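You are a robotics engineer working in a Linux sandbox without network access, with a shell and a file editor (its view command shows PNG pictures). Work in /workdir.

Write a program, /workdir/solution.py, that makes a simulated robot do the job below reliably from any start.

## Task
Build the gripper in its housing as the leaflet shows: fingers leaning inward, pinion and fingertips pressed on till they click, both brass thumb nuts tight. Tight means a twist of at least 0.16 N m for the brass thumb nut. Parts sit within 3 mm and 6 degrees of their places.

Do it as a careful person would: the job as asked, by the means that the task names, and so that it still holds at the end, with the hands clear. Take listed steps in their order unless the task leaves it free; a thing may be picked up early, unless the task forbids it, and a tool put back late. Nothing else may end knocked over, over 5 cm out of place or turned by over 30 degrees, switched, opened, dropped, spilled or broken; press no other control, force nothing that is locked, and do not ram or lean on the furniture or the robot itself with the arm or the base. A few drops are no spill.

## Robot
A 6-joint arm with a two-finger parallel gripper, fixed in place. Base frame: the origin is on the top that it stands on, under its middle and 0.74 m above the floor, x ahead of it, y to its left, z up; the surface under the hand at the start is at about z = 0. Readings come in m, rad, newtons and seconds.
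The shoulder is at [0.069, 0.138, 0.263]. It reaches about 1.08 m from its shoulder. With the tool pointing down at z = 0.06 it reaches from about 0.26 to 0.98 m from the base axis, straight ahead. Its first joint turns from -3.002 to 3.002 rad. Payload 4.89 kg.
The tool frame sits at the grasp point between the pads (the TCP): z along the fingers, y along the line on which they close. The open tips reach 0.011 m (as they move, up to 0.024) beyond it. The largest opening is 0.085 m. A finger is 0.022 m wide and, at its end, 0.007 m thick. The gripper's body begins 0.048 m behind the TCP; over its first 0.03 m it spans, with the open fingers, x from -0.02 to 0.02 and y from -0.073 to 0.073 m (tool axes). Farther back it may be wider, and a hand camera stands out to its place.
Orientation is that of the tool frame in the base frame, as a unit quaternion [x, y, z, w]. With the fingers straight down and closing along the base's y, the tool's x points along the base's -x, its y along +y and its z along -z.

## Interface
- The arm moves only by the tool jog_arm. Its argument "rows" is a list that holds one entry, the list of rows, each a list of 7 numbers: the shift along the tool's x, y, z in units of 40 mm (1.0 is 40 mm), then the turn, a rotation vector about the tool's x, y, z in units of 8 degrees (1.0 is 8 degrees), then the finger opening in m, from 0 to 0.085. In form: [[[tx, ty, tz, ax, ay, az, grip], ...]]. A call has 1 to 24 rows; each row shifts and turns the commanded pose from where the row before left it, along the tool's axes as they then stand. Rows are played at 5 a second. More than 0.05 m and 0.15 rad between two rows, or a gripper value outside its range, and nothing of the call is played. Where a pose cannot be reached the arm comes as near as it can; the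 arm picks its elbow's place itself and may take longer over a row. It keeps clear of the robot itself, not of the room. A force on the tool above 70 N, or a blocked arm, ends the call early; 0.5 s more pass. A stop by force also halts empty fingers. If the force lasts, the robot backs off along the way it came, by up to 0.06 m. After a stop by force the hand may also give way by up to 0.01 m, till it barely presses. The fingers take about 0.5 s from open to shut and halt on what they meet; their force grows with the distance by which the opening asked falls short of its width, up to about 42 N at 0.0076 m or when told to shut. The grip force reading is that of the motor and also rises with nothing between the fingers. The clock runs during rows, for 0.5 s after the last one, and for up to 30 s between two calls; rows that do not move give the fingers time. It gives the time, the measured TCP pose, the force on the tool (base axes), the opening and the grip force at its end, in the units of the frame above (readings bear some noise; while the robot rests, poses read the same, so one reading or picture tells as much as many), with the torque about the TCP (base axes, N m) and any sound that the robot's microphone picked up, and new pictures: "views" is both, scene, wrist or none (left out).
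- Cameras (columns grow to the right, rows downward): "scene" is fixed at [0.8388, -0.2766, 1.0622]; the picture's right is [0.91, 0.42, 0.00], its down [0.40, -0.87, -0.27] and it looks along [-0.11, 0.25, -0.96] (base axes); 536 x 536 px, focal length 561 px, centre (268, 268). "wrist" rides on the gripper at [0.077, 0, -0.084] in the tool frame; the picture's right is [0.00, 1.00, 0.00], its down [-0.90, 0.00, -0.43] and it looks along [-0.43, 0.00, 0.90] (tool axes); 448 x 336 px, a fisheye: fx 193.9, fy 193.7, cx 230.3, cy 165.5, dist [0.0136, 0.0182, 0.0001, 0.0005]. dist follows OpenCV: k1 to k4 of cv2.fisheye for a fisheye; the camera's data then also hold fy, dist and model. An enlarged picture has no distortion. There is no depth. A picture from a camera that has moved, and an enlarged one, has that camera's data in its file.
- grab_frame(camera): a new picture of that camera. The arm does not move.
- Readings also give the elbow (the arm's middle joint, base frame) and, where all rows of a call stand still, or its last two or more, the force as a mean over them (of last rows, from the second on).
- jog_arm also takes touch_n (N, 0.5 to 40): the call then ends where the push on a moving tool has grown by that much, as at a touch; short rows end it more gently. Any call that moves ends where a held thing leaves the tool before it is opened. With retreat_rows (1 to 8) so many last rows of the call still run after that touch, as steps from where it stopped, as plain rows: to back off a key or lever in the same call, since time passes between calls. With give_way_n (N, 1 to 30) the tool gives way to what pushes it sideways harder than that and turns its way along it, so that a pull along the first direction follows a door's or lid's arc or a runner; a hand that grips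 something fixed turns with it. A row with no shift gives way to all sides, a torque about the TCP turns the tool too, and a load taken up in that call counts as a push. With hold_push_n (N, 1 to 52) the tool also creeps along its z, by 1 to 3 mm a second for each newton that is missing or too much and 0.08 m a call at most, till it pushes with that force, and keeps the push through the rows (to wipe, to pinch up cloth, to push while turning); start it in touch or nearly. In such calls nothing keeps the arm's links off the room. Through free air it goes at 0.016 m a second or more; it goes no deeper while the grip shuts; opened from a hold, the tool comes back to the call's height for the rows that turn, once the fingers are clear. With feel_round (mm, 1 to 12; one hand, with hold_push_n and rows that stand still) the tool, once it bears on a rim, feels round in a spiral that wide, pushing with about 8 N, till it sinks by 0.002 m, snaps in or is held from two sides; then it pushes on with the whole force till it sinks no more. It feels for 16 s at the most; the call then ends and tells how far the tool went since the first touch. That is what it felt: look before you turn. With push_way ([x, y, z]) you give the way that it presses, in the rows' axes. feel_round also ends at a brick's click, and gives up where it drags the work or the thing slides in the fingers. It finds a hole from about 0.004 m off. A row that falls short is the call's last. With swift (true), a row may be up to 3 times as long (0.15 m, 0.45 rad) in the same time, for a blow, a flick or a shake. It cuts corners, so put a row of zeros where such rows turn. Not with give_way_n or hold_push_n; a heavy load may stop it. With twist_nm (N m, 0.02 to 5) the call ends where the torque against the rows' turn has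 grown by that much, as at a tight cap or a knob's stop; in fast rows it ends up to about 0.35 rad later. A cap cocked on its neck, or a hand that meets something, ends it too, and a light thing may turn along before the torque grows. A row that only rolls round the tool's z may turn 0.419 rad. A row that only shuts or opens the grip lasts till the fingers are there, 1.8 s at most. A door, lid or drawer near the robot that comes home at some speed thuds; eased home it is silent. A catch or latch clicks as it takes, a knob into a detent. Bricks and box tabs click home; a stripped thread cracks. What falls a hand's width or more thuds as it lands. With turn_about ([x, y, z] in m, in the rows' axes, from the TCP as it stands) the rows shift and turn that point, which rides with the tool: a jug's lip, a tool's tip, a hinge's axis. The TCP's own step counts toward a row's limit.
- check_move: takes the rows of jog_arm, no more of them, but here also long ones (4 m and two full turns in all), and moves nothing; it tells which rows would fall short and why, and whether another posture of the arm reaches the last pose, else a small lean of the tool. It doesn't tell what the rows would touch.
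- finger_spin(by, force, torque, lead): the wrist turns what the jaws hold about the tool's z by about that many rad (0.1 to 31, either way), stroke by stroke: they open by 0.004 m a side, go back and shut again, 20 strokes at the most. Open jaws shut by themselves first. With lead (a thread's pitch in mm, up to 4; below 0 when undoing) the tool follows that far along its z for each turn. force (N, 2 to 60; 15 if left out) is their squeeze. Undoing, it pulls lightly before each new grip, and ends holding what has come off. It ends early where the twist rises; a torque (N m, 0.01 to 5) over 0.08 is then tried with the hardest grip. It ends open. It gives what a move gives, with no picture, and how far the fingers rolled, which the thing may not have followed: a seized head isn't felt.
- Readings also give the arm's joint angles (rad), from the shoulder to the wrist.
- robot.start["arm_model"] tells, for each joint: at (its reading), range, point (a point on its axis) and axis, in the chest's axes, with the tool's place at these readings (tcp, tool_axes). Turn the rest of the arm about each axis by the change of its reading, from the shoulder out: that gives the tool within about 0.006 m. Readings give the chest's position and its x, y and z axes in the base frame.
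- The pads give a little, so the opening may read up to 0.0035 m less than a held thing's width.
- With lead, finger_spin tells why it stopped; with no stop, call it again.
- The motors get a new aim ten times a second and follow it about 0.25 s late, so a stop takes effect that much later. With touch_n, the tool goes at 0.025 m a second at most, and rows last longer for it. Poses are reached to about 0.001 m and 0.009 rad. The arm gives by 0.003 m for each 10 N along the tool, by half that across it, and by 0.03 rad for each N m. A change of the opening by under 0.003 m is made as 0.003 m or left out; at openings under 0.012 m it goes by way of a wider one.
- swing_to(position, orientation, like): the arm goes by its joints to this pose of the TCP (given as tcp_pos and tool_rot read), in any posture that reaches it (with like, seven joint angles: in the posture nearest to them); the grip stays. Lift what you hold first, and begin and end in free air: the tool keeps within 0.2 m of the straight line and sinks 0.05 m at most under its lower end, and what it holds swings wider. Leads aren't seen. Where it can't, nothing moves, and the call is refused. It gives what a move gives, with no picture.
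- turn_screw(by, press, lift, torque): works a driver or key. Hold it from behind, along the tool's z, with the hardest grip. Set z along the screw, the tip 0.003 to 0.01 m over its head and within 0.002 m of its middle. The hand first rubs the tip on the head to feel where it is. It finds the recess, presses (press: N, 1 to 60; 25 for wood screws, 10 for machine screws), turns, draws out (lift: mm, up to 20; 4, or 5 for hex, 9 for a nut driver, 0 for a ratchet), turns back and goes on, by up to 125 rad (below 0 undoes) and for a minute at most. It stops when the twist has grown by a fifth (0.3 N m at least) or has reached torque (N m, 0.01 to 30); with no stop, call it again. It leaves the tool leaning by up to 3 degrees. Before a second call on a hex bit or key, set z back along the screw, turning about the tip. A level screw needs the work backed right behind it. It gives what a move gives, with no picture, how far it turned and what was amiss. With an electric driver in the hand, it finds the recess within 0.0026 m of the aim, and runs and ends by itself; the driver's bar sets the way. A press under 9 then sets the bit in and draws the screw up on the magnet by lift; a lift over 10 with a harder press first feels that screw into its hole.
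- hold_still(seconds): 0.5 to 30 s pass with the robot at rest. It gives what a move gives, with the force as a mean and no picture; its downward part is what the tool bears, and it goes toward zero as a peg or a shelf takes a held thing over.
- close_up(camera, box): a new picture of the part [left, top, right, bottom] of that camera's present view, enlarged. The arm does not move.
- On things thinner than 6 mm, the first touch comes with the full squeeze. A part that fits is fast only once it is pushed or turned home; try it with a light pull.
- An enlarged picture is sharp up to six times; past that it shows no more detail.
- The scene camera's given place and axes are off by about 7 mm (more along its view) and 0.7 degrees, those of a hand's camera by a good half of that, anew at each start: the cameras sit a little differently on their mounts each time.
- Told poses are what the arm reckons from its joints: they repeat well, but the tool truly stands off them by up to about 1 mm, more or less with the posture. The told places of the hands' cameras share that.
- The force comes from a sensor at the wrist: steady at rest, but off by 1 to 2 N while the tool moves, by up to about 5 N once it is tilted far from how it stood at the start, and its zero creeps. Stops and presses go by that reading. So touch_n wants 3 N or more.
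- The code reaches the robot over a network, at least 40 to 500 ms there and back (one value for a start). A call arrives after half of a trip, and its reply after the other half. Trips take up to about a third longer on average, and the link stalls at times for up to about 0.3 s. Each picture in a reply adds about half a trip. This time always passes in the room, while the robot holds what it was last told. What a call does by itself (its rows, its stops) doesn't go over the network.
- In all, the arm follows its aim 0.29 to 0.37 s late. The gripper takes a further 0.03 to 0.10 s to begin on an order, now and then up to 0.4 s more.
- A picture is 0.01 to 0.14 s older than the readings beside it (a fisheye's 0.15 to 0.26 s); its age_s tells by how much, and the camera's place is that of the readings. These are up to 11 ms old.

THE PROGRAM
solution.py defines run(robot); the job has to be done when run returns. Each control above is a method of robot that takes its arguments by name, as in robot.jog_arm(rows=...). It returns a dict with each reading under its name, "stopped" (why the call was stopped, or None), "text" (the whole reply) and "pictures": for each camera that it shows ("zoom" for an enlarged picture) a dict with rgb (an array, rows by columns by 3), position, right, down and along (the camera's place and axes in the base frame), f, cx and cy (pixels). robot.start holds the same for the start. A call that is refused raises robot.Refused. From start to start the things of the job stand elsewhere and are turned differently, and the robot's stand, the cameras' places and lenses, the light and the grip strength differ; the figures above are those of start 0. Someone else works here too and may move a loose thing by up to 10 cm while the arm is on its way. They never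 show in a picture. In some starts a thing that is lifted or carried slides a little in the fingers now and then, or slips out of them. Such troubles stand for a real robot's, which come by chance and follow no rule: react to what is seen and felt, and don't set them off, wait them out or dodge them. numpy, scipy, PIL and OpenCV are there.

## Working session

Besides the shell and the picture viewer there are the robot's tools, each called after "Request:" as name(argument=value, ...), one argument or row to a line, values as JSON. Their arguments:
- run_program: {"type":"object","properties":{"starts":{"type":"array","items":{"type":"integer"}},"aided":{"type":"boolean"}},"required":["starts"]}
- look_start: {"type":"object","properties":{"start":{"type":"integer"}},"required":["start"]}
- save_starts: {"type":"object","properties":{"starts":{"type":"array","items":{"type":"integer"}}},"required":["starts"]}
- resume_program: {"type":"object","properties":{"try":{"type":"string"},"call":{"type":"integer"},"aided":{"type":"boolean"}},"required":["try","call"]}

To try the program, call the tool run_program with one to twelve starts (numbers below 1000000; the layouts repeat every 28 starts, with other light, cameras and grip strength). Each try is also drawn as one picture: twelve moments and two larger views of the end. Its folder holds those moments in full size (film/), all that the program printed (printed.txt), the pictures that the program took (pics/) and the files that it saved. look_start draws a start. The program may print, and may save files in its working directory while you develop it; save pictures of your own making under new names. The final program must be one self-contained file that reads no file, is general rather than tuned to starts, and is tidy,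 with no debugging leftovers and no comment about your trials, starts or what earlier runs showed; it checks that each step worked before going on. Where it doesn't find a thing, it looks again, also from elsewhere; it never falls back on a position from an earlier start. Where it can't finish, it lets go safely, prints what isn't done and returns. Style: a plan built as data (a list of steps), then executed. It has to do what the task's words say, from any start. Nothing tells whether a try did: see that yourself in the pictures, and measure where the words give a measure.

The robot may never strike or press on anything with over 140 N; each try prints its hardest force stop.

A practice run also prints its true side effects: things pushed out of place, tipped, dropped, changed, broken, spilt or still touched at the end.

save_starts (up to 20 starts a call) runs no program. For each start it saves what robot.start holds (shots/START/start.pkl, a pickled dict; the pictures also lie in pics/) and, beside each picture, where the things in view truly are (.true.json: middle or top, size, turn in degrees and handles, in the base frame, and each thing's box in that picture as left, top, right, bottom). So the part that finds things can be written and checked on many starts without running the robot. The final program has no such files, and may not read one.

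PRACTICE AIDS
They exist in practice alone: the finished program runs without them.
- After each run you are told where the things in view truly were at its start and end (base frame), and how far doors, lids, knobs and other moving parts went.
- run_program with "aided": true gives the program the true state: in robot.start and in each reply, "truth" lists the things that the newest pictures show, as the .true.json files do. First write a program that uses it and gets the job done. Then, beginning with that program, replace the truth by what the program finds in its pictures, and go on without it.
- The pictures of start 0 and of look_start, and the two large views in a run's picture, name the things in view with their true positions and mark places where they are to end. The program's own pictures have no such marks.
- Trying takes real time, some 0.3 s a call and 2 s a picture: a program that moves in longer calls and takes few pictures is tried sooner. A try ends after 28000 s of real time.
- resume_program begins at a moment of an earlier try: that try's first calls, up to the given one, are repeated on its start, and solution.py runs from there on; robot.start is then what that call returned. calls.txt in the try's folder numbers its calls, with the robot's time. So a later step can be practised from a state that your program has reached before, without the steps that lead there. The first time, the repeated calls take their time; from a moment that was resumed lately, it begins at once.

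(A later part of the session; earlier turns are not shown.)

```bash
cd /workdir && cat src/30_vision.py src/40_body.py
```

```text
# ---------------------------------------------------------------- pictures

def camera_pose(picture):
    pose = axes_frame(picture["right"], picture["down"], picture["along"], picture["position"])
    return frame(pose[:3, 3], turn_of(pose))


def hidden(eye, points, bodies):
    """Which points lie behind one of the bodies (shape, pose)."""
    behind = np.zeros(len(points), bool)
    for shape, pose in bodies:
        back = inv(pose)
        behind |= shape.hides(apply(back, eye), apply(back, points), 0.5 * MM)
    return behind


class View:
    """An undistorted picture, its camera, and the bodies (shape, pose) that may be in the way."""

    def __init__(self, rgb, camera, focal, centre, blockers=()):
        self.rgb, self.camera, self.focal = rgb, camera, focal
        self.centre = np.array(centre, float) - 0.5
        self.eye = camera[:3, 3]
        self.blockers = list(blockers)
        self.smooth = cv2.GaussianBlur(rgb.astype(np.float32), (0, 0), 0.8)

    def pixels(self, points):
        local = (points - self.eye) @ self.camera[:3, :3]
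        return self.centre + self.focal * local[..., :2] / np.maximum(local[..., 2:], 1e-3)

    def point_at(self, pixel, height):
        """The point at this height that the pixel shows."""
        ray = self.camera[:3, :3] @ [*(pixel - self.centre), self.focal]
        return self.eye + ray * (height - self.eye[2]) / min(ray[2], -1e-3)

    def pixel_size(self, point):
        return (point - self.eye) @ self.camera[:3, 2] / self.focal

    def shows(self, points):
        """Which points are in the picture and not behind a blocker."""
        pixels = self.pixels(points)
        shown = ((pixels > 3) & (pixels < np.array(self.rgb.shape[1::-1]) - 4)).all(1)
        return shown & ~hidden(self.eye, points, self.blockers)

    def among(self, bodies):
        """The same picture, with more bodies that may be in the way."""
        view = copy(self)
        view.blockers = self.blockers + bodies
        return view

    def moved(self, shift):
        """The same picture, as if taken from a camera that is moved so."""
        return View(self.rgb, shift @ self.camera, self.focal, self.centre + 0.5, self.blockers)

    def outline(self, shape, pose, chosen):
        """The pixels of these edge points, and the edges' normals there."""
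        pixels = self.pixels(apply(pose, shape.points[chosen]))
        ahead = self.pixels(apply(pose, shape.points[chosen] + 0.1 * MM * shape.along[chosen]))
        return pixels, unit(ahead - pixels)[:, ::-1] * (1, -1)

    def read(self, pixels, image=None):
        pixels = np.asarray(pixels, np.float32).reshape(len(pixels), -1, 2)
        return cv2.remap(self.smooth if image is None else image, pixels, None,
                         cv2.INTER_LINEAR, borderMode=cv2.BORDER_REPLICATE)

    def find_edges(self, pixels, normals, reach):
        """How far along each normal the likeliest edge lies, and a weight for it."""
        steps = np.arange(-np.ceil(reach) - 2, np.ceil(reach) + 3)
        lines = pixels[:, None] + normals[:, None] * steps[:, None]
        along = normals[:, None, ::-1] * (1, -1)
        profile = sum(self.read(lines + along * side) for side in (-1.5, 0, 1.5)) / 3
        slope = norm(profile[:, 2:] - profile[:, :-2], axis=2) / 2
        before, here, after = slope[:, :-2], slope[:, 1:-1], slope[:, 2:]
        steps = steps[2:-2]
        merit = (here >= before) * (here >= after) * np.sqrt(here) * np.exp(-(steps / reach) ** 2)
        best = np.arange(len(pixels)), merit.argmax(1)
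        curve = np.minimum(before[best] - 2 * here[best] + after[best], -1e-6)
        offsets = steps[best[1]] + np.clip((before[best] - after[best]) / (2 * curve), -0.5, 0.5)
        return offsets, (merit[best] > 0) * np.clip((here[best] - 1.5) / 6, 0, 1)

    @cached_property
    def grain(self):
        """The edges' directions as complex numbers of doubled angle, up to 1 in size."""
        dx, dy = (cv2.Sobel(self.smooth, -1, *order, scale=1 / 8) for order in ((1, 0), (0, 1)))
        xx, xy, yy = (cv2.GaussianBlur((a * b).sum(2), (0, 0), 1)
                      for a, b in ((dx, dx), (dx, dy), (dy, dy)))
        return (xx - yy + 2j * xy) / (xx + yy + 4 * np.median(xx + yy) + 25)

    def overhead(self, point, half_width, step):
        """The surroundings of a point, as if the camera looked straight down."""
        size = 2 * int(half_width / step) + 1
        focal = (self.eye[2] - point[2]) / step
        camera = axes_frame(EX, -EY, -EZ, self.eye)
        grid = np.mgrid[:size, :size].transpose(2, 1, 0) - size // 2
        places = point + step * grid @ np.array([EX, -EY])
        blur = 0.4 * step / self.pixel_size(point)
        rgb = self.read(self.pixels(places), cv2.GaussianBlur(self.rgb, (0, 0), blur))
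        return View(rgb, camera, focal, size / 2 - (point - self.eye)[:2] * (1, -1) / step)

    @cached_property
    def colours(self):
        """For each colour of the parts, which pixels may be of it."""
        hue, depth, light = cv2.cvtColor(self.smooth, cv2.COLOR_RGB2HSV).transpose(2, 0, 1)
        hue = (hue + 20) % 360 - 20
        ground = np.percentile(light, 70)
        vivid = (depth > 0.4) & (light > 25)
        yellow = ((depth > 0.3) | ((depth > 0.1) & (light > 235))) & (light > 25) & (hue > 31) & (hue < 70)
        glare = light > max(235, (ground + 255) / 2)
        black = (light < 0.65 * ground) & (depth < 0.55)
        return {"orange": vivid & (hue > 9) & (hue < 31),
                "yellow": yellow,
                "brass": yellow | glare,
                "teal": vivid & (hue > 150) & (hue < 195),
                "black": black,
                "dark": black | (vivid & (hue < 9)),
                "grey": (depth < 0.33) & (light > 0.3 * ground)}

    def cover_mask(self, bodies, margin):
        """The pixels that the bodies cover, grown by so many pixels."""
        mask = np.zeros(self.rgb.shape[:2], np.uint8)
        for shape, pose in bodies:
            for piece in shape.pieces:
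                pixels = np.clip(self.pixels(apply(pose, piece)), -5000, 5000)
                cv2.fillConvexPoly(mask, cv2.convexHull(pixels.round().astype(np.int32)), 1)
        return cv2.dilate(mask, np.ones((2 * margin + 1,) * 2, np.uint8)) > 0


def edges_in(view, shape, pose):
    chosen = shape.edges_seen(apply(inv(pose), view.eye))
    return chosen[view.shows(apply(pose, shape.points[chosen]))]


def fit_edges(shape, views, place, spread, reach, rounds=8):
    """Find the numbers x for which the shape at place(x, view) lies on the views' edges.

    Each number is expected within its spread of zero; reach is how far off
    the edges may be at first.
    """
    spread = np.array(spread, float)
    x = np.zeros(len(spread))
    for reach in np.geomspace(reach, 0.4 * MM, rounds):
        slopes, misses, weights, scales = [], [], [], []
        for view in views:
            pose = place(x * spread, view)
            chosen = edges_in(view, shape, pose)
            if len(chosen) < 10:
                continue
            pixels, normals = view.outline(shape, pose, chosen)
            span = max(2.0, reach / view.pixel_size(apply(pose, shape.middle)))
            miss, weight = view.find_edges(pixels, normals, span)
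            moved = [view.pixels(apply(place((x + 0.01 * step) * spread, view), shape.points[chosen]))
                     for step in np.eye(len(x))]
            slopes.append(((np.array(moved) - pixels) * normals).sum(2).T / 0.01)
            misses.append(miss)
            weights.append(0.2 * weight)
            scales.append(np.full(len(miss), span / 3))
        if not slopes:
            break
        slope, miss, weight, scale = map(np.concatenate, (slopes, misses, weights, scales))
        change = np.zeros(len(x))
        for _ in range(5):
            trusted = slope.T * weight / (1 + ((slope @ change - miss) / scale) ** 2) ** 2
            change = np.linalg.solve(trusted @ slope + np.eye(len(x)), trusted @ miss - x)
        x += change
    return x * spread


def fit_pose(shape, views, pose, spread, reach, axes=np.eye(4), swell=0.1 * MM):
    """The pose, refined; the spread holds three shifts and three turns in the given axes.

    The shape may seem larger or smaller by about the swell, so that its size tells little of its distance.
    """
    pivot, basis = apply(pose, shape.middle), axes[:3, :3]

    def place(x, _):
        grown = frame(-x[6] * shape.middle) @ np.diag([1 + x[6]] * 3 + [1])
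        return nudged(pose, pivot, np.r_[basis @ x[:3], basis @ x[3:6]]) @ grown

    x = fit_edges(shape, views, place, (*spread, swell / shape.radius), reach)
    return place(np.r_[x[:6], 0], None)


def counter_grain(pixels, normals, blur):
    """The conjugate of the grain that these edges would give in a picture with this much blur."""
    tree = KDTree(pixels)
    pairs = tree.sparse_distance_matrix(tree, 2.5 * blur, output_type="ndarray")
    weights = np.exp(-0.5 * (pairs["v"] / blur) ** 2)
    sums = np.zeros(len(pixels), np.complex64)
    np.add.at(sums, pairs["i"], (weights * (normals @ (1, -1j))[pairs["j"]] ** 2).astype(np.complex64))
    return sums / np.bincount(pairs["i"], weights).astype(np.float32)


def support(view, shape, pose):
    """The share of a shape's edges that the picture bears out."""
    facing = shape.edges_seen(apply(inv(pose), view.eye), 900)
    chosen = facing[view.shows(apply(pose, shape.points[facing]))]
    if len(chosen) < 20:
        return 0.0
    pixels, normals = view.outline(shape, pose, chosen)
    slack = max(0.8, 0.3 * MM / view.pixel_size(apply(pose, shape.middle)))
    miss, weight = view.find_edges(pixels, normals, 2 * slack)
    columns, rows = pixels.round().astype(int).T
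    wanted = counter_grain(pixels, normals, 1.6)
    aligned = (abs(np.angle(view.grain[rows, columns] * wanted)) < 50 * DEG) | (abs(wanted) < 0.3)
    on_edge = (abs(miss) < slack) & (weight > 0) & aligned
    return on_edge.mean() * min(1.0, len(chosen) / len(facing) / 0.4)


def likeness(view, kind, pose):
    """How well edges and colours bear out a part on the table, from 0 to 1."""
    skin = kind.shape.skin_seen(apply(inv(pose), view.eye))
    skin = skin[view.shows(apply(pose, skin))]
    columns, rows = view.pixels(apply(pose, skin)).round().astype(int).T
    coloured = view.colours[kind.colour][rows, columns].sum() / max(1, len(rows))
    top = view.colours["brass"][rows, columns][skin[:, 2] > kind.brass_top * MM]
    share = min(1.0, coloured / 0.7) * (0.6 if top.size and not top.any() else 1)
    if kind.colour in ("orange", "teal"):   # nothing else near the part is likely to be of its colour
        margin = int(1.5 * MM / view.pixel_size(pose[:3, 3])) + 1
        fringe = view.cover_mask([(kind.shape, pose)], 2 * margin) & ~view.cover_mask([(kind.shape, pose)], margin)
        share *= max(0.6, 1 - 1.5 * (view.colours[kind.colour] & fringe).sum() / max(1, fringe.sum()))
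    return share * support(view, kind.shape, pose)


ON_TABLE = (10 * MM, 10 * MM, 0.05 * MM, 1e-5, 1e-5, 10 * DEG)


class Grain:
    """The grain round a point as seen from above, for trying a shape at all shifts up to some radius."""

    def __init__(self, view, shape, middle, radius, step):
        self.shape, self.shifts = shape, int(radius / step) + 1
        slant = norm(middle - view.eye) / (view.eye[2] - middle[2])
        self.top = view.overhead(middle, radius + 1.15 * slant * shape.radius + 3 * step, step)
        self.windows = sliding_window_view(self.top.grain.astype(np.complex64), (2 * self.shifts + 1,) * 2)
        self.blur = 1.6 * max(1, view.pixel_size(middle) / step)

    def scores(self, pose, most):
        """How well so many of the shape's edge points go with the grain, for each shift in rows and columns."""
        chosen = self.shape.edges_seen(apply(inv(pose), self.top.eye), most)
        pixels, normals = self.top.outline(self.shape, pose, chosen)
        columns, rows = np.clip(pixels.round().astype(int) - self.shifts, 0, len(self.windows) - 1).T
        wanted = counter_grain(pixels, normals, self.blur)
        return np.tensordot(wanted, self.windows[rows, columns], 1).real / abs(wanted).sum()


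def guesses_for(view, kind, rest, near, radius, sweep):
    """The poses of this rest, within the radius of a point, that go best with the picture's grain."""
    shape = kind.shape
    step = (shape.radius + 0.022) / 65
    grain = Grain(view, shape, near + apply(rest, shape.middle)[2] * EZ, radius, step)
    fold = kind.fold if abs(rest[2, 2]) > 0.99 else 1
    half = min(sweep, np.pi / fold)
    found = []
    for yaw in np.linspace(-half, half, int(half * shape.radius / step / 1.25) + 2)[:-1]:
        pose = frame(near, yaw * EZ) @ rest
        scores = grain.scores(pose, 170 + 30 * fold)
        row, column = np.subtract(np.unravel_index(scores.argmax(), scores.shape), grain.shifts)
        found.append((scores.max(), frame((step * column, -step * row, 0)) @ pose))
    least = max(0.12, 0.75 * max(score for score, _ in found))
    peaks = [(score, pose) for i, (score, pose) in enumerate(found)
             if score >= max(least, found[i - 1][0], found[(i + 1) % len(found)][0])]
    peaks.sort(key=lambda peak: -peak[0])
    return [fit_pose(shape, [view], pose, ON_TABLE, 2.5 * step) for _, pose in peaks[:4]]


def match(view, kind, near, radius, rests, sweep=np.pi, thorough=False):
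    """The likeliest part of this kind on the table within the radius of a point; odd rests count for less."""
    def judged(pose):
        usual = any(kind.lies_like(pose, rest) for rest in kind.rests[:kind.usual])
        return Thing(kind, pose, likeness(view, kind, pose) * (1 if usual else 0.9))

    def merit(thing):   # a pose that accounts for more edges is the likelier one
        return thing.support * len(edges_in(view, kind.shape, thing.pose)) ** 0.2

    things = [judged(pose) for rest in rests for pose in guesses_for(view, kind, rest, near, radius, sweep)]
    if thorough:
        rivals = sorted(things, key=merit)[-4:]
        things += [judged(fit_pose(kind.shape, [view], frame((x, y, 0)) @ rival.pose, ON_TABLE, MM))
                   for rival in rivals for x, y in product((-1.2 * MM, 0, 1.2 * MM), repeat=2)]
    return max(things, key=merit, default=Thing(kind, frame(near), 0.0))


def places_of_colour(views, kind, points):
    """Those of the points that lie amid the part's colour in the pictures."""
    shares = []
    for view in views:
        width = int(kind.shape.radius / view.pixel_size(points.mean(0))) + 1
        coloured = cv2.blur(view.colours[kind.colour].astype(np.float32), (width, width))
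        columns, rows = np.clip(view.pixels(points), 0, len(coloured) - 1).astype(int).T
        shares.append(coloured[rows, columns])
    share = np.mean(shares, 0)
    return points[share >= 0.6 * min(share.max(), 0.6)]


def guesses_askew(views, kind, near, reach):
    """The poses, any way up and with the middle within reach (x, y, z) of a point, that go best with the grain."""
    shape = kind.shape
    step = shape.radius / 22
    grid = np.stack(np.meshgrid(*(np.arange(-far, far, 1.2 * step) for far in reach)), -1).reshape(-1, 3)
    points = places_of_colour(views, kind, near + grid)
    near, grains, lookups = points.mean(0), [], []
    for view in views:
        shifts = (points - view.eye)[:, :2] * ((view.eye - near)[2] / (view.eye - points)[:, 2:]) - (near - view.eye)[:2]
        grains.append(Grain(view, shape, near, abs(shifts).max(), step))
        lookups.append(tuple((shifts[:, ::-1] * (-1, 1) / step).round().astype(int).T + grains[-1].shifts))
    found = []
    for leaning, yaw in product(kind.leanings, np.arange(0, 360, 9) * DEG):
        scores = sum(grain.scores(frame(near, yaw * EZ) @ leaning, 110)[lookup] for grain, lookup in zip(grains, lookups))
        found.append((scores.max(), frame(points[scores.argmax()], yaw * EZ) @ leaning))
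    poses = []
    for _, pose in sorted(found, key=lambda guess: -guess[0]):
        if not any(are_alike(kind, pose, other) for other in poses):
            poses.append(pose)
        if len(poses) == 30:
            return poses
    return poses


def are_alike(kind, pose, other):
    turns = np.einsum("nij,ij->n", (pose @ kind.twins)[:, :3, :3], other[:3, :3])
    near = norm(apply(pose, kind.shape.middle) - apply(other, kind.shape.middle)) < kind.shape.radius / 4
    return near and turns.max() > 1 + 2 * np.cos(14 * DEG)


def match_askew(views, kind, poses, misfit):
    """The likeliest part in several pictures, refined from these poses; misfit tells how far one is from resting."""
    shape = kind.shape
    spread = (*[0.2 * shape.radius] * 3, *[10 * DEG] * 3)

    def refined(pose, reach):
        pose = fit_pose(shape, views, pose, spread, reach * shape.radius)
        doubt = np.interp(misfit(Thing(kind, pose)), (1.5 * MM, 5 * MM), (1, 0.5))
        return Thing(kind, pose, doubt * np.mean([likeness(view, kind, pose) for view in views]))

    things = [refined(pose, 0.12) for pose in poses]
    for _ in range(2):
        things.sort(key=lambda thing: -thing.support)
        things += [refined(nudged(rival.pose, rival.middle, np.r_[0, 0, 0, 6 * DEG * turn]), 0.06)
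                   for rival in things[:3] for turn in (*np.eye(3), *-np.eye(3))]
    return max(things, key=lambda thing: thing.support)


def clusters(evidence, width, least, most=12):
    """The pixels round which the evidence is thickest, in windows of this width."""
    evidence = evidence.astype(np.float32)
    width = max(3, int(width))
    for _ in range(most):
        density = cv2.blur(evidence, (width, width), borderType=cv2.BORDER_CONSTANT)
        if density.max() < least:
            return
        row, column = np.unravel_index(density.argmax(), density.shape)
        top, left = max(0, row - width // 2), max(0, column - width // 2)
        window = evidence[top:row + width // 2 + 1, left:column + width // 2 + 1]
        yield np.argwhere(window).mean(0)[::-1] + (left, top)
        window[:] = 0


def spots_for(view, kind, table):
    """Points on the table that may hold such a part: its colour, near edges of several directions."""
    scale = view.pixel_size(view.point_at(view.centre, table))
    window = (int(0.016 / scale) | 1,) * 2
    free = ~view.cover_mask(view.blockers, 4)
    grain = view.grain * (abs(view.grain) > 0.35) * free
    channels = cv2.blur(np.dstack([abs(grain), grain.real, grain.imag]), window)
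    busy = (channels[..., 0] - norm(channels[..., 1:], axis=2) > 0.06).astype(np.uint8)
    evidence = view.colours[kind.colour] & free & (cv2.dilate(busy, np.ones(window)) > 0)
    height = kind.shape.middle[2]
    for pixel in clusters(evidence, 2 * kind.shape.radius / scale, 0.08):
        yield view.point_at(pixel, table + height) - height * EZ


def find_housing(view):
    """The likeliest housing among the dark things on a light ground."""
    width = 0.11 / view.pixel_size(view.point_at(view.centre, 0))
    light = view.smooth.max(2)
    ground = cv2.morphologyEx(light, cv2.MORPH_CLOSE, np.ones((int(width),) * 2, np.uint8))
    spots = (view.point_at(pixel, 0.06) * (1, 1, 0) for pixel in clusters(light < 0.65 * ground, width, 0.3, 6))
    return max((match(view, HOUSING, spot, 0.04, HOUSING.rests[:1]) for spot in spots),
               key=lambda thing: thing.support, default=Thing(HOUSING, frame(), 0.0))


def find_leaflet(view, housing):
    """The likeliest leaflet behind a housing in this pose."""
    facing = spin(turn_of(housing)[2]) @ LEAFLET.rests[0]
    return match(view, LEAFLET, apply(housing, (0, 0.24, 0)), 0.1, [facing], 25 * DEG)


def fit_housing_and_mount(views, housing):
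    """The housing's pose and the error of the camera's mount, from pictures taken all round it."""
    pivot = apply(housing, HOUSING.shape.middle)

    def place(x, view):
        return view.camera @ inv(frame(x[6:9], x[9:])) @ inv(view.camera) @ nudged(housing, pivot, x[:6])

    spread = (5 * MM, 5 * MM, 0.3 * MM, 0.03 * DEG, 0.03 * DEG, 2 * DEG, *[4 * MM] * 3, *[0.5 * DEG] * 3)
    x = fit_edges(HOUSING.shape, views, place, spread, 8 * MM, 14)
    if np.median([support(view, HOUSING.shape, place(x, view)) for view in views]) < 0.4:
        raise Trouble("the pictures of the housing do not agree")
    return nudged(housing, pivot, x[:6]), frame(x[6:9], x[9:])


# ---------------------------------------------------------------- the robot's body

SHOULDER = np.array([0.06, 0, 0.263])
UPPER_ARM, FOREARM, SIDESTEP, WRIST_LINK, HAND_LENGTH = 0.425, 0.392, 0.134, 0.1, 0.242
UPPER_ARM_SIDESTEP = 0.158
LINK_RADII = np.linspace([0.06, 0.06, 0.06, 0.05, 0.05, 0.05], [0.06, 0.06, 0.05, 0.05, 0.05, 0.045], 7).ravel()
ROLL_LIMIT = 3.0
WIDEST = 0.085


def finger_reach(opening):
    """How far beyond the TCP the fingers end; they swing forward as they close."""
    return (np.sqrt(57 ** 2 - (opening / MM / 2 - 6) ** 2) - 32.8) * MM


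@lru_cache
def hand_solid(opening_mm, camera=True):
    """Pads, their backings, knuckles, links, body and camera, in the tool frame."""
    end = finger_reach(opening_mm * MM) / MM
    pieces = [box(-38, 38, -38, 38, -180, -86), box(-20, 20, -38, 38, -86, -50), box(-57, -32, -15, 15, -125, -86)]
    if camera:
        pieces.append(box(38, 99, -15, 15, -125, -86))
    for s in (1, -1):
        face, back, knuckle = (s * (opening_mm / 2 + y) for y in (0, 6.5, 33))
        pieces += [box(-11, 11, face, back, end - 37.5, end - 2.5) + rect(-8.5, 8.5, face, back, end),
                   box(-7.5, 7.5, back, back + s * 6.5, end - 39, end - 14)
                   + rect(-7.5, 7.5, back, back + s * 4, end - 6),
                   box(-14, 14, face, knuckle, end - 60, end - 38) + rect(-14, 14, s * 20, s * 71, -70),
                   rect(-19.5, 19.5, face, face + s * 13, end - 40) + rect(-19.5, 19.5, 0, s * 25, -60),
                   box(-14, 14, 0, s * 71, -93, -66)]
    return Solid(pieces)


def wrist_axes(position, along):
    """For a TCP and the tool's z: the axes of the elbow and of the middle wrist joint."""
    x, y, _ = position - HAND_LENGTH * along - SHOULDER
    heading = np.arctan2(y, x) - np.arcsin(min(1.0, SIDESTEP / np.hypot(x, y)))
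    elbow_axis = np.array([-np.sin(heading), np.cos(heading), 0])
    return elbow_axis, unit(cross(along, elbow_axis))


def rolled(position, along, roll):
    """The tool's pose with its last joint at this angle."""
    _, outward = wrist_axes(position, along)
    return axes_frame(-outward, cross(outward, along), along, position) @ spin(roll)


def roll_of(tool):
    _, outward = wrist_axes(tool[:3, 3], tool[:3, 2])
    return np.arctan2(outward @ tool[:3, 1], -outward @ tool[:3, 0])


def tilt_of(pose):
    """The angle between a pose's z and the vertical, whichever way it points."""
    return np.arccos(min(1.0, abs(pose[2, 2])))


def arm_points(tool, strained=False):
    """The centres of balls (LINK_RADII) that fill the arm's links, or None where it cannot hold the tool so.

    Unless it may be strained, the arm keeps a little of its reach and of its last joint's range to spare.
    """
    elbow_axis, outward = wrist_axes(tool[:3, 3], tool[:3, 2])
    wrist = tool[:3, 3] - HAND_LENGTH * tool[:3, 2]
    bend = wrist - WRIST_LINK * outward
    span = bend - SIDESTEP * elbow_axis - SHOULDER
    length = norm(span)
    spare = 1 * MM if strained else 6 * MM
    if not 0.195 + spare < length < UPPER_ARM + FOREARM - spare or abs(roll_of(tool)) > ROLL_LIMIT - 10 * spare:
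        return None
    ahead = (UPPER_ARM ** 2 - FOREARM ** 2 + length ** 2) / (2 * length)
    elbow = SHOULDER + (ahead * span + np.sqrt(UPPER_ARM ** 2 - ahead ** 2) * cross(span, elbow_axis)) / length
    aside = UPPER_ARM_SIDESTEP * elbow_axis
    chain = np.array([SHOULDER + aside, elbow + aside, elbow, SHOULDER + span, bend, wrist,
                      wrist + 0.06 * tool[:3, 2]])
    return np.linspace(chain[:-1], chain[1:], 7).reshape(-1, 3)


def line(start, end, step=0.035, turn=0.13):
    """Poses on the straight way between two, with the last joint kept within its range."""
    rolls, lean = (roll_of(start), roll_of(end)), swing(start[:3, 2], end[:3, 2])
    distance, angle = apart(start, end)
    if abs(rolls[1] - rolls[0]) > 1:
        angle = max(angle, abs(rolls[1] - rolls[0]))
    for count in range(int(max(distance / step, angle / turn)) + 1, 200, 2):
        poses = [rolled(start[:3, 3] + share * (end - start)[:3, 3],
                        frame(turn=share * lean)[:3, :3] @ start[:3, 2],
                        rolls[0] + share * (rolls[1] - rolls[0]))
                 for share in np.linspace(0, 1, count + 1)]
        if all(apart(a, b)[1] < 0.145 for a, b in zip(poses, poses[1:])):
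            break
    return poses[1:]
```

```bash
cd /workdir && cat src/50_arm.py src/60_room.py src/65_grips.py
```

```text
# ---------------------------------------------------------------- the arm and its cameras

class Arm:
    """Moves the tool, works the fingers and takes pictures.

    `aim` is the pose that the arm was told, `tool` the pose that it has.
    """

    def __init__(self, robot):
        self.robot = robot
        self.lens = robot.start["pictures"]["wrist"]
        self.opening = min(WIDEST, robot.start["finger_gap"])
        self.note(robot.start)
        self.aim = self.tool
        self.told_mount = inv(self.tool) @ camera_pose(self.lens)
        self.mount_error = np.eye(4)
        self.pictures = 1
        self.clicked = False

    @property
    def mount(self):
        return self.told_mount @ self.mount_error

    def note(self, reply):
        self.tool = frame(reply["tcp_pos"], Rotation.from_quat(reply["tool_rot"]).as_rotvec())
        self.gap = reply["finger_gap"]

    def call(self, control, **arguments):
        try:
            reply = getattr(self.robot, control)(**arguments)
        except self.robot.Refused as refusal:
            raise Trouble(f"{control} was refused: {refusal}") from None
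        self.note(reply)
        self.clicked |= any(sound in str(reply.get("heard")) for sound in ("snap", "click"))
        return reply

    def follow(self, poses, rest=0, **guards):
        """Aim at the poses in turn and rest for some rows; tells why it stopped early, if it did."""
        aims = [self.aim, *poses]
        steps = [inv(a) @ b for a, b in zip(aims, poses)] + rest * [np.eye(4)]
        rows = [np.r_[step[:3, 3] / 0.04, turn_of(step) / (8 * DEG), self.opening].tolist() for step in steps]
        stopped = None
        while rows and not stopped:
            stopped = self.call("jog_arm", rows=[rows[:24]], **guards)["stopped"]
            del rows[:24]
        distance, angle = apart(aims[-1], self.tool)
        self.aim = self.tool if stopped or distance > 2.5 * MM or angle > 1.2 * DEG else aims[-1]
        return stopped

    def move(self, *tools, rest=0, step=0.035, **guards):
        """Go straight through some poses nearby, allowing for how far the tool stands off its aim."""
        aims = [self.aim, *(tool @ inv(self.tool) @ self.aim for tool in tools)]
        return self.follow([pose for a, b in zip(aims, aims[1:]) for pose in line(a, b, step)], rest, **guards)

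    def rise(self, height, **options):
        return self.move(raised(self.tool, height), **options)

    def set_fingers(self, opening):
        self.opening = float(np.clip(opening, 0, WIDEST))
        self.follow([], rest=3)

    def scene_view(self):
        picture = self.robot.grab_frame(camera="scene")["pictures"]["scene"]
        return View(picture["rgb"], camera_pose(picture), picture["f"], (picture["cx"], picture["cy"]))

    def wrist_view(self, point, radius):
        """An enlarged picture of the ball round a point, from where the hand stands."""
        lens, size = self.lens, np.array(self.lens["rgb"].shape[1::-1])
        local = apply(inv(self.tool @ self.mount), point)
        off_axis = np.arctan2(norm(local[:2]), local[2])
        bent = off_axis * np.polyval([*lens["dist"][::-1], 1], off_axis ** 2)
        half = np.clip(lens["f"] * np.arctan(radius / norm(local)), size[0] / 12, size[1] / 2.4)
        centre = np.clip((lens["cx"], lens["cy"]) + lens["f"] * bent * unit(local[:2]), half, size - half)
        window = np.r_[centre - half, centre + half].round().astype(int).tolist()
        picture = self.robot.close_up(camera="wrist", box=window)["pictures"]["zoom"]
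        self.steady_by(camera_pose(picture))
        return View(picture["rgb"], self.tool @ self.mount, picture["f"], (picture["cx"], picture["cy"]),
                    [(hand_solid(round(self.gap / MM), camera=False), self.tool)])

    def steady_by(self, camera):
        """The camera's told place is steadier than the tool's, so take the tool's from it."""
        self.pictures += 1
        self.told_mount = part_way(self.told_mount, inv(self.tool) @ camera, 1 / self.pictures)
        self.tool = camera @ inv(self.told_mount)


# ---------------------------------------------------------------- keeping clear

HOVER = 0.05        # the hand waits this high over a part
CRUISE = 0.075      # on long ways it passes over the tallest part, wherever that may be
DOUBT = 0.06        # the hand's outline is less sure by this much for each metre behind the TCP


def lowest_of(solid, poses, doubt=0.0):
    """The height of a solid's lowest point in one pose or several, less the doubt for each metre behind its origin."""
    heights = poses[..., 2, :3] @ solid.corners.T - doubt * np.maximum(-solid.corners[:, 2], 0)
    return heights.min(-1) + poses[..., 2, 3]


class Room:
    """The bench and the bodies (shape, pose) on it, for telling where the arm may go.

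    Barred are the tool's poses that it could not get to, although they seemed free.
    """

    def __init__(self, housing, bodies, barred=()):
        self.housing, self.table, self.barred = housing, housing[2, 3], barred
        self.margin = 0.0
        self.backward = unit(housing[:3, 1] * (1, 1, 0))
        # A robot that stands close to the wall may come as near to it as its own shoulder must.
        self.wall = max(self.backward @ housing[:3, 3] + WALL,
                        self.backward @ SHOULDER + UPPER_ARM_SIDESTEP + LINK_RADII[0] + MM)
        self.bodies = [*bodies, (NEXT_KIT, housing), (STAND, np.eye(4))]
        self.points = np.vstack([apply(pose, shape.cloud) for shape, pose in self.bodies])
        self.owners = np.repeat(range(len(self.bodies)), [len(shape.cloud) for shape, _ in self.bodies])
        self.tree = KDTree(self.points)

    def with_margin(self, margin):
        """The same room, in which the hand wants so much more space, and more still when it leans."""
        room = copy(self)
        room.margin = margin
        return room

    def gap_to(self, solid, pose, doubt=0.0):
        """The free space round a solid, up to 3 cm, less the doubt for each metre behind its origin."""
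        near = self.tree.query_ball_point(apply(pose, solid.middle), solid.radius + 0.03)
        local = apply(inv(pose), self.points[near])
        local = local[((local > solid.corners.min(0) - 0.04) & (local < solid.corners.max(0) + 0.04)).all(1)]
        gap = np.min(solid.distance(local) - doubt * np.maximum(-local[:, 2], 0), initial=0.03)
        if 0 < gap < 0.012:
            corners = apply(pose, solid.corners)
            distances, nearest = self.tree.query(corners, distance_upper_bound=0.012)
            for owner in np.unique(self.owners[nearest[distances < 0.012]]):
                shape, place = self.bodies[owner]
                gap = min(gap, shape.distance(apply(inv(place), corners)).min())
        return gap

    def height_of(self, solid, pose, doubt=0.0):
        return lowest_of(solid, pose, doubt) - self.table

    def wall_gap(self, tool):
        links = arm_points(tool, strained=True)
        if links is None:
            return -1.0
        hand = apply(tool, hand_solid(round(WIDEST / MM)).corners)
        return self.wall - max((links @ self.backward + LINK_RADII).max(), (hand @ self.backward).max() + 0.01)

    def clearance(self, tool, opening, load=None, least_wall_gap=0.0, strained=False):
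        """The least free space round the arm, the hand and its load; below zero where it cannot go."""
        links, hand = arm_points(tool, strained), hand_solid(round(opening / MM))
        if links is None or self.wall_gap(tool) < least_wall_gap:
            return -1.0
        links_free = np.minimum(self.tree.query(links, distance_upper_bound=0.1)[0], links[:, 2] - self.table)
        gaps = [(links_free - LINK_RADII).min() - 0.01, self.height_of(hand, tool, DOUBT),
                self.gap_to(hand, tool, DOUBT) - self.margin * (1 + 2 * tilt_of(tool))]
        if load:
            gaps += [gap(load.kind.shape, tool @ load.pose) for gap in (self.gap_to, self.height_of)]
        return min(gaps)

    def clear_down_to(self, tool, openings):
        """The least free space round the hand as it comes straight down to this pose."""
        least = np.inf
        for height, opening in product((0, HOVER, HOVER / 2), openings):
            least = min(least, self.clearance(raised(tool, height), opening))
            if least < 0:
                break
        return least

    def plain_route(self, start, goal, opening, load):
        """The lowest clear way up, across and down, as poses; None where there is none."""
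        free = partial(self.clearance, opening=opening, load=load, strained=True,
                       least_wall_gap=np.clip(self.wall_gap(start), -0.03, -3 * MM))

        def clear(poses, needed):
            return all(free(pose) >= needed for pose in poses)

        least = np.clip(min(free(start), free(goal)) - MM, -5 * MM, 15 * MM)
        lowest = max(start[2, 3], goal[2, 3])
        if apart(start, goal)[0] > 0.08:
            hanging = apply(start @ load.pose, load.kind.shape.corners)[:, 2].min() if load else start[2, 3] - 0.025
            lowest = max(lowest, self.table + CRUISE + start[2, 3] - hanging)
        for across, height in product(sorted({15 * MM, least})[::-1], np.arange(lowest, max(lowest, 0.4) + 0.01, 0.02)):
            corners = [start, *(within_reach(raised(end, height - end[2, 3])) for end in (start, goal)), goal]
            legs = [line(a, b) if max(apart(a, b)) > 1e-4 else [] for a, b in zip(corners, corners[1:])]
            if clear(legs[1], across) and clear(legs[0] + legs[2], least):
                return [pose for leg in legs for pose in leg + leg[-1:]]
        return None

    def route(self, start, goal, opening, load=None):
        """A clear way, if need be by first stretching the arm out ahead."""
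        poses = self.plain_route(start, goal, opening, load)
        if poses is not None:
            return poses
        elbow_axis, _ = wrist_axes(start[:3, 3], start[:3, 2])
        ahead = 0.5 * cross(elbow_axis, EZ) + SIDESTEP * elbow_axis + 0.08 * EZ
        for turn in sorted(np.arange(-40, 41, 2) * DEG, key=abs):
            via = rolled(SHOULDER + apply(spin(turn), ahead), -EZ, roll_of(start))
            first = self.plain_route(start, via, opening, load)
            second = first and self.plain_route(via, goal, opening, load)
            if second:
                return first + second
        return None


def within_reach(tool):
    """The pose, drawn in toward the shoulder as far as the arm needs."""
    inward = unit((SHOULDER - tool[:3, 3]) * (1, 1, 0))
    nearer = (frame(shift * inward) @ tool for shift in np.arange(0, 0.2, 0.01))
    return next((pose for pose in nearer if arm_points(pose) is not None), tool)


# ---------------------------------------------------------------- choosing grips

BITES = np.array([6, 4.5, 2.5, 1]) * MM         # how far past a grip's centre the fingers may end
NIPS = np.array([-1.5, -4, -6.5]) * MM          # or, in a tight spot, before it
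OFFSETS = np.array([0, 3, -3, 6, -6]) * MM      # and how far off their middle it may lie
TILTS = np.array([0, 15, -15, 25, -25, 35, -35, 45, -45, 55, -55, 65, -65]) * DEG
LEANINGS = np.arange(-65, 66, 5) * DEG
LEANING_TOOLS = np.array([frame(turn=(np.pi + lean) * EY) for lean in LEANINGS])
STAGES = [(x, y, 0) for x in np.arange(-0.33, 0.34, 0.03) for y in np.arange(-0.3, 0.04, 0.03)]
DETOUR = 5                                      # the cost of having to take a part once more
LEAST_GAP = 1.2 * MM


@dataclass
class Grip:
    """A way to hold a part; the hold is the part's pose in the tool frame."""

    hold: np.ndarray
    width: float
    wide: float     # the opening with which the hand comes down over the part
    cost: float

    def tool_for(self, pose):
        return pose @ inv(self.hold)

    @property
    def loose(self):
        return self.width + 5 * MM


def grips_on(thing, table, bites=BITES, direct=False):
    """The grips on a part as it lies that are in the arm's reach and keep the hand off the table."""
    kind = thing.kind
    places = [*kind.grips] if direct else [*kind.grips, *kind.spare_grips]
    twins = kind.twins[:kind.fold // 2 or 1:kind.fold // 16 + 1 - direct * (kind.fold > 16)]
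    shifts = list(product(OFFSETS[:1] if direct else OFFSETS, bites))
    for (rank, (centre, axis, width)), twin in product(enumerate(places), twins):
        pose, width = thing.pose @ twin, width * MM
        closing, centre = pose[:3, :3] @ axis, apply(pose, np.multiply(centre, MM))
        if abs(closing[2]) > 0.45:
            continue
        for tilt, side in product(TILTS[:1] if direct else TILTS, (closing, -closing)):
            along = apply(frame(turn=tilt * closing), unit(closing * closing[2] - EZ))
            tool = axes_frame(cross(side, along), side, along, centre - finger_reach(width) * along)
            if arm_points(tool) is None:
                continue
            height = lowest_of(hand_solid(round(width / MM)), tool, DOUBT) - table
            cost = 0.3 * min(rank, 3) + abs(tilt) + 2 * tilt ** 2 + 3 * abs(closing[2]) + 0.04 * roll_of(tool) ** 2
            for offset, bite in shifts:
                if height + tool[2, :3] @ (offset, 0, bite) > LEAST_GAP + 0.5 * MM:
                    hold = inv(tool @ frame((offset, 0, bite))) @ thing.pose
                    for spare in (11 * MM, 6 * MM):
                        yield Grip(hold, width, width + spare, cost + 40 * abs(offset) - 70 * bite - 100 * spare)


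def can_take(thing, grip, room):
    """Whether the hand can come down round the part without touching it or anything else."""
    tool = grip.tool_for(thing.pose)
    if any(distance < 8 * MM and angle < 8 * DEG for distance, angle in (apart(tool, bad) for bad in room.barred)):
        return False
    x, y, z = apply(grip.hold, thing.kind.shape.cloud).T
    between_pads = y[(abs(x) < 10 * MM) & (z < finger_reach(grip.width) - 0.5 * MM)]
    if min(between_pads.max(initial=0), -between_pads.min(initial=0)) < grip.width / 2 - 1.5 * MM:
        return False
    beside = apply(inv(tool), room.points[room.tree.query_ball_point(tool[:3, 3], 0.025 + grip.wide / 2)])
    if hand_solid(round(grip.wide / MM)).distance(beside).min(initial=1) < LEAST_GAP + room.margin:
        return False
    for height, opening in ((0, grip.loose), (0.01, grip.wide), (0.025, grip.wide)):
        cloud = apply(inv(raised(tool, height)) @ thing.pose, thing.kind.shape.cloud)
        if hand_solid(round(opening / MM)).distance(cloud).min() < MM:
            return False
    return room.clear_down_to(tool, [grip.wide]) >= LEAST_GAP


def elbow_room(room, tool, opening):
    """A reward for free space round the hand."""
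    return min(room.gap_to(hand_solid(round(opening / MM)), tool), 8 * MM) / (8 * MM)


def best_seat(kind, grip, seat, room):
    """(Cost, pose) for the best of the like poses in which this grip can put the part on its seat."""
    options, room = [], room.with_margin(0)
    for twin in kind.twins[::kind.fold // 32 + 1]:
        tool = grip.tool_for(seat @ twin)
        if tool[2, 2] < -0.98 and room.clear_down_to(tool, [grip.loose]) > LEAST_GAP / 2:
            options.append((0.04 * roll_of(tool) ** 2 - elbow_room(room, tool, grip.loose), seat @ twin))
    return min(options, key=lambda option: option[0], default=None)


def direct_grip(thing, seat, room):
    """The best grip from straight above that takes a part from where it lies to its seat, or None."""
    if not thing.upright:
        return None
    options = []
    for grip in sorted(grips_on(thing, room.table, BITES[:3], direct=True), key=lambda grip: grip.cost):
        seating = can_take(thing, grip, room) and best_seat(thing.kind, grip, seat, room)
        if seating:
            options.append((grip.cost + seating[0] - elbow_room(room, grip.tool_for(thing.pose), grip.wide), grip))
        if len(options) == 6:
            break
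    return min(options, key=lambda option: option[0], default=(0, None))[1]


def free_spots(room, near, radius):
    """A few spots on the table with room round them, in easy reach and near a point, but not at it."""
    spots = apply(room.housing, STAGES)
    free = np.min([room.tree.query(spots + height * EZ)[0] for height in (0.01, 0.06)], axis=0) - radius
    reach = norm((spots - SHOULDER)[:, :2], axis=1)
    costs = norm(spots - near, axis=1) + 2 * np.maximum(abs(reach - 0.62), 0.12) - 5 * np.minimum(free, 0.07)
    costs[(free < 0.015) | (norm((spots - near)[:, :2], axis=1) < 0.025)] = np.inf
    chosen = []
    while len(chosen) < 5 and np.isfinite(costs.min()):
        chosen.append(spots[costs.argmin()])
        costs[norm(spots - chosen[-1], axis=1) < 0.07] = np.inf
    return chosen


@dataclass
class WayDown:
    """A way to set a held part on the table, at the origin. Let go, it may still tip over into its rest."""

    pose: np.ndarray
    rest: int
    tipping: np.ndarray
    cost: float

    def at(self, spot, yaw):
        turn = frame(spot, yaw * EZ)
        return replace(self, pose=turn @ self.pose, tipping=turn[:3, :3] @ self.tipping)

    def outcome(self, kind):
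        """The part as it will lie."""
        middle = apply(self.pose, kind.shape.middle)
        below = np.r_[middle[:2], apply(self.pose, kind.outmost)[:, 2].min()]
        return Thing(kind, frame(below) @ kind.on_table(frame(turn=self.tipping) @ self.pose))


def ways_down(kind, grip):
    """(Cost, pose, rest, up) for each way in which this grip can set a part down with the fingers side by side."""
    poses = LEANING_TOOLS @ grip.hold
    heights = lowest_of(hand_solid(round(grip.width / MM)), LEANING_TOOLS, DOUBT) - lowest_of(kind.shape, poses)
    for lean, pose in compress(zip(LEANINGS, poses), heights > LEAST_GAP + 0.3 * MM):
        fall = kind.tips_into(tuple(pose[2, :3].round(3)))
        if fall:
            yield 3 * lean ** 2 + 10 * np.arccos(min(1, pose[2, :3] @ fall[1])), pose, *fall


@lru_cache
def efforts(kind):
    """For each rest, the least cost of standing the part upright from there, on a bare table."""
    bare, count = Room(frame((0.6, 0.3, 0)), []), len(kind.rests)
    costs = np.full((count, count), 99.0)
    for rest in range(1, count):
        thing = Thing(kind, frame((0.6, 0, 0)) @ kind.rests[rest])
        for grip in sorted(grips_on(thing, 0), key=lambda grip: grip.cost):
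            for cost, _, reached, _ in ways_down(kind, grip):
                if DETOUR + grip.cost + cost < costs[rest, reached] - 0.1 and can_take(thing, grip, bare):
                    costs[rest, reached] = DETOUR + grip.cost + cost
    least = np.r_[0, costs[1:, 0]]
    for _ in range(count):
        least = np.minimum(least, (costs + least).min(1))
    return least


def best_way_down(kind, grip):
    """The way down for this grip that leaves the least to do till the part is upright, or None."""
    ways = [(cost + efforts(kind)[rest], pose, rest, up) for cost, pose, rest, up in ways_down(kind, grip)]
    if not ways:
        return None
    cost, pose, rest, up = min(ways, key=lambda way: way[0])
    return WayDown(kind.on_table(pose), rest, swing(pose[:3, :3] @ up, EZ), cost)


def moves_from(thing, table, bites=BITES):
    """The pairs of a grip on a part and its way down, the cheapest first."""
    moves = [(grip, way) for grip in grips_on(thing, table, bites) if (way := best_way_down(thing.kind, grip))]
    return sorted(moves, key=lambda move: move[0].cost + move[1].cost)


def places_for(way, grip, spots, room):
    """The way down, moved onto these spots and turned wherever the hand has room; the easiest come first."""
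    for spot in spots:
        ways = [way.at(spot, yaw) for yaw in np.arange(0, 360, 20) * DEG]
        tools = [grip.tool_for(way.pose) for way in ways]
        costs = [0.1 * roll_of(tool) ** 2 - tool[:3, 2] @ unit((spot - SHOULDER) * (1, 1, 0)) for tool in tools]
        for i in np.argsort(costs):
            if room.clear_down_to(tools[i], [grip.width, grip.wide]) > LEAST_GAP:
                yield ways[i]


def is_handy(kind, way, seat, room):
    """Whether a part that is set down so can go on to its seat or, if it lies, be turned as on a bare table."""
    thing = way.outcome(kind)
    if thing.upright:
        return direct_grip(thing, seat, room) is not None
    return any(can_take(thing, grip, room) for grip, onward in moves_from(thing, room.table)
               if DETOUR + grip.cost + onward.cost < efforts(kind)[way.rest] + 0.6)


def relay(thing, seat, room, bites):
    """A (grip, way down) that takes a part to a better place on the table, upright if it can be; or None."""
    kind = thing.kind
    spots = free_spots(room, thing.middle, kind.shape.radius)

    def cost(move):
        return move[0].cost + move[1].cost - elbow_room(room, move[0].tool_for(thing.pose), move[0].wide)

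    possible = (move for move in moves_from(thing, room.table, bites) if can_take(thing, move[0], room))
    for batch in islice(batched(possible, 40), 10):
        for grip, way in sorted(batch, key=cost)[:4]:
            for placed in islice(places_for(way, grip, spots, room), 24):
                if is_handy(kind, placed, seat, room):
                    return grip, placed
    return None


def next_move(thing, seat, room):
    """The grip for a part, and the way to set it down again if it cannot go straight to its seat."""
    for margin, bites in ((1.6, BITES), (0.6, BITES), (0.6, NIPS), (0, BITES), (0, NIPS)):
        wary = room.with_margin(margin * MM)
        grip = direct_grip(thing, seat, wary)
        move = (grip, None) if grip else relay(thing, seat, wary, bites)
        if move:
            return move
    raise Trouble(f"the hand cannot get at the {thing.kind.name}")
```

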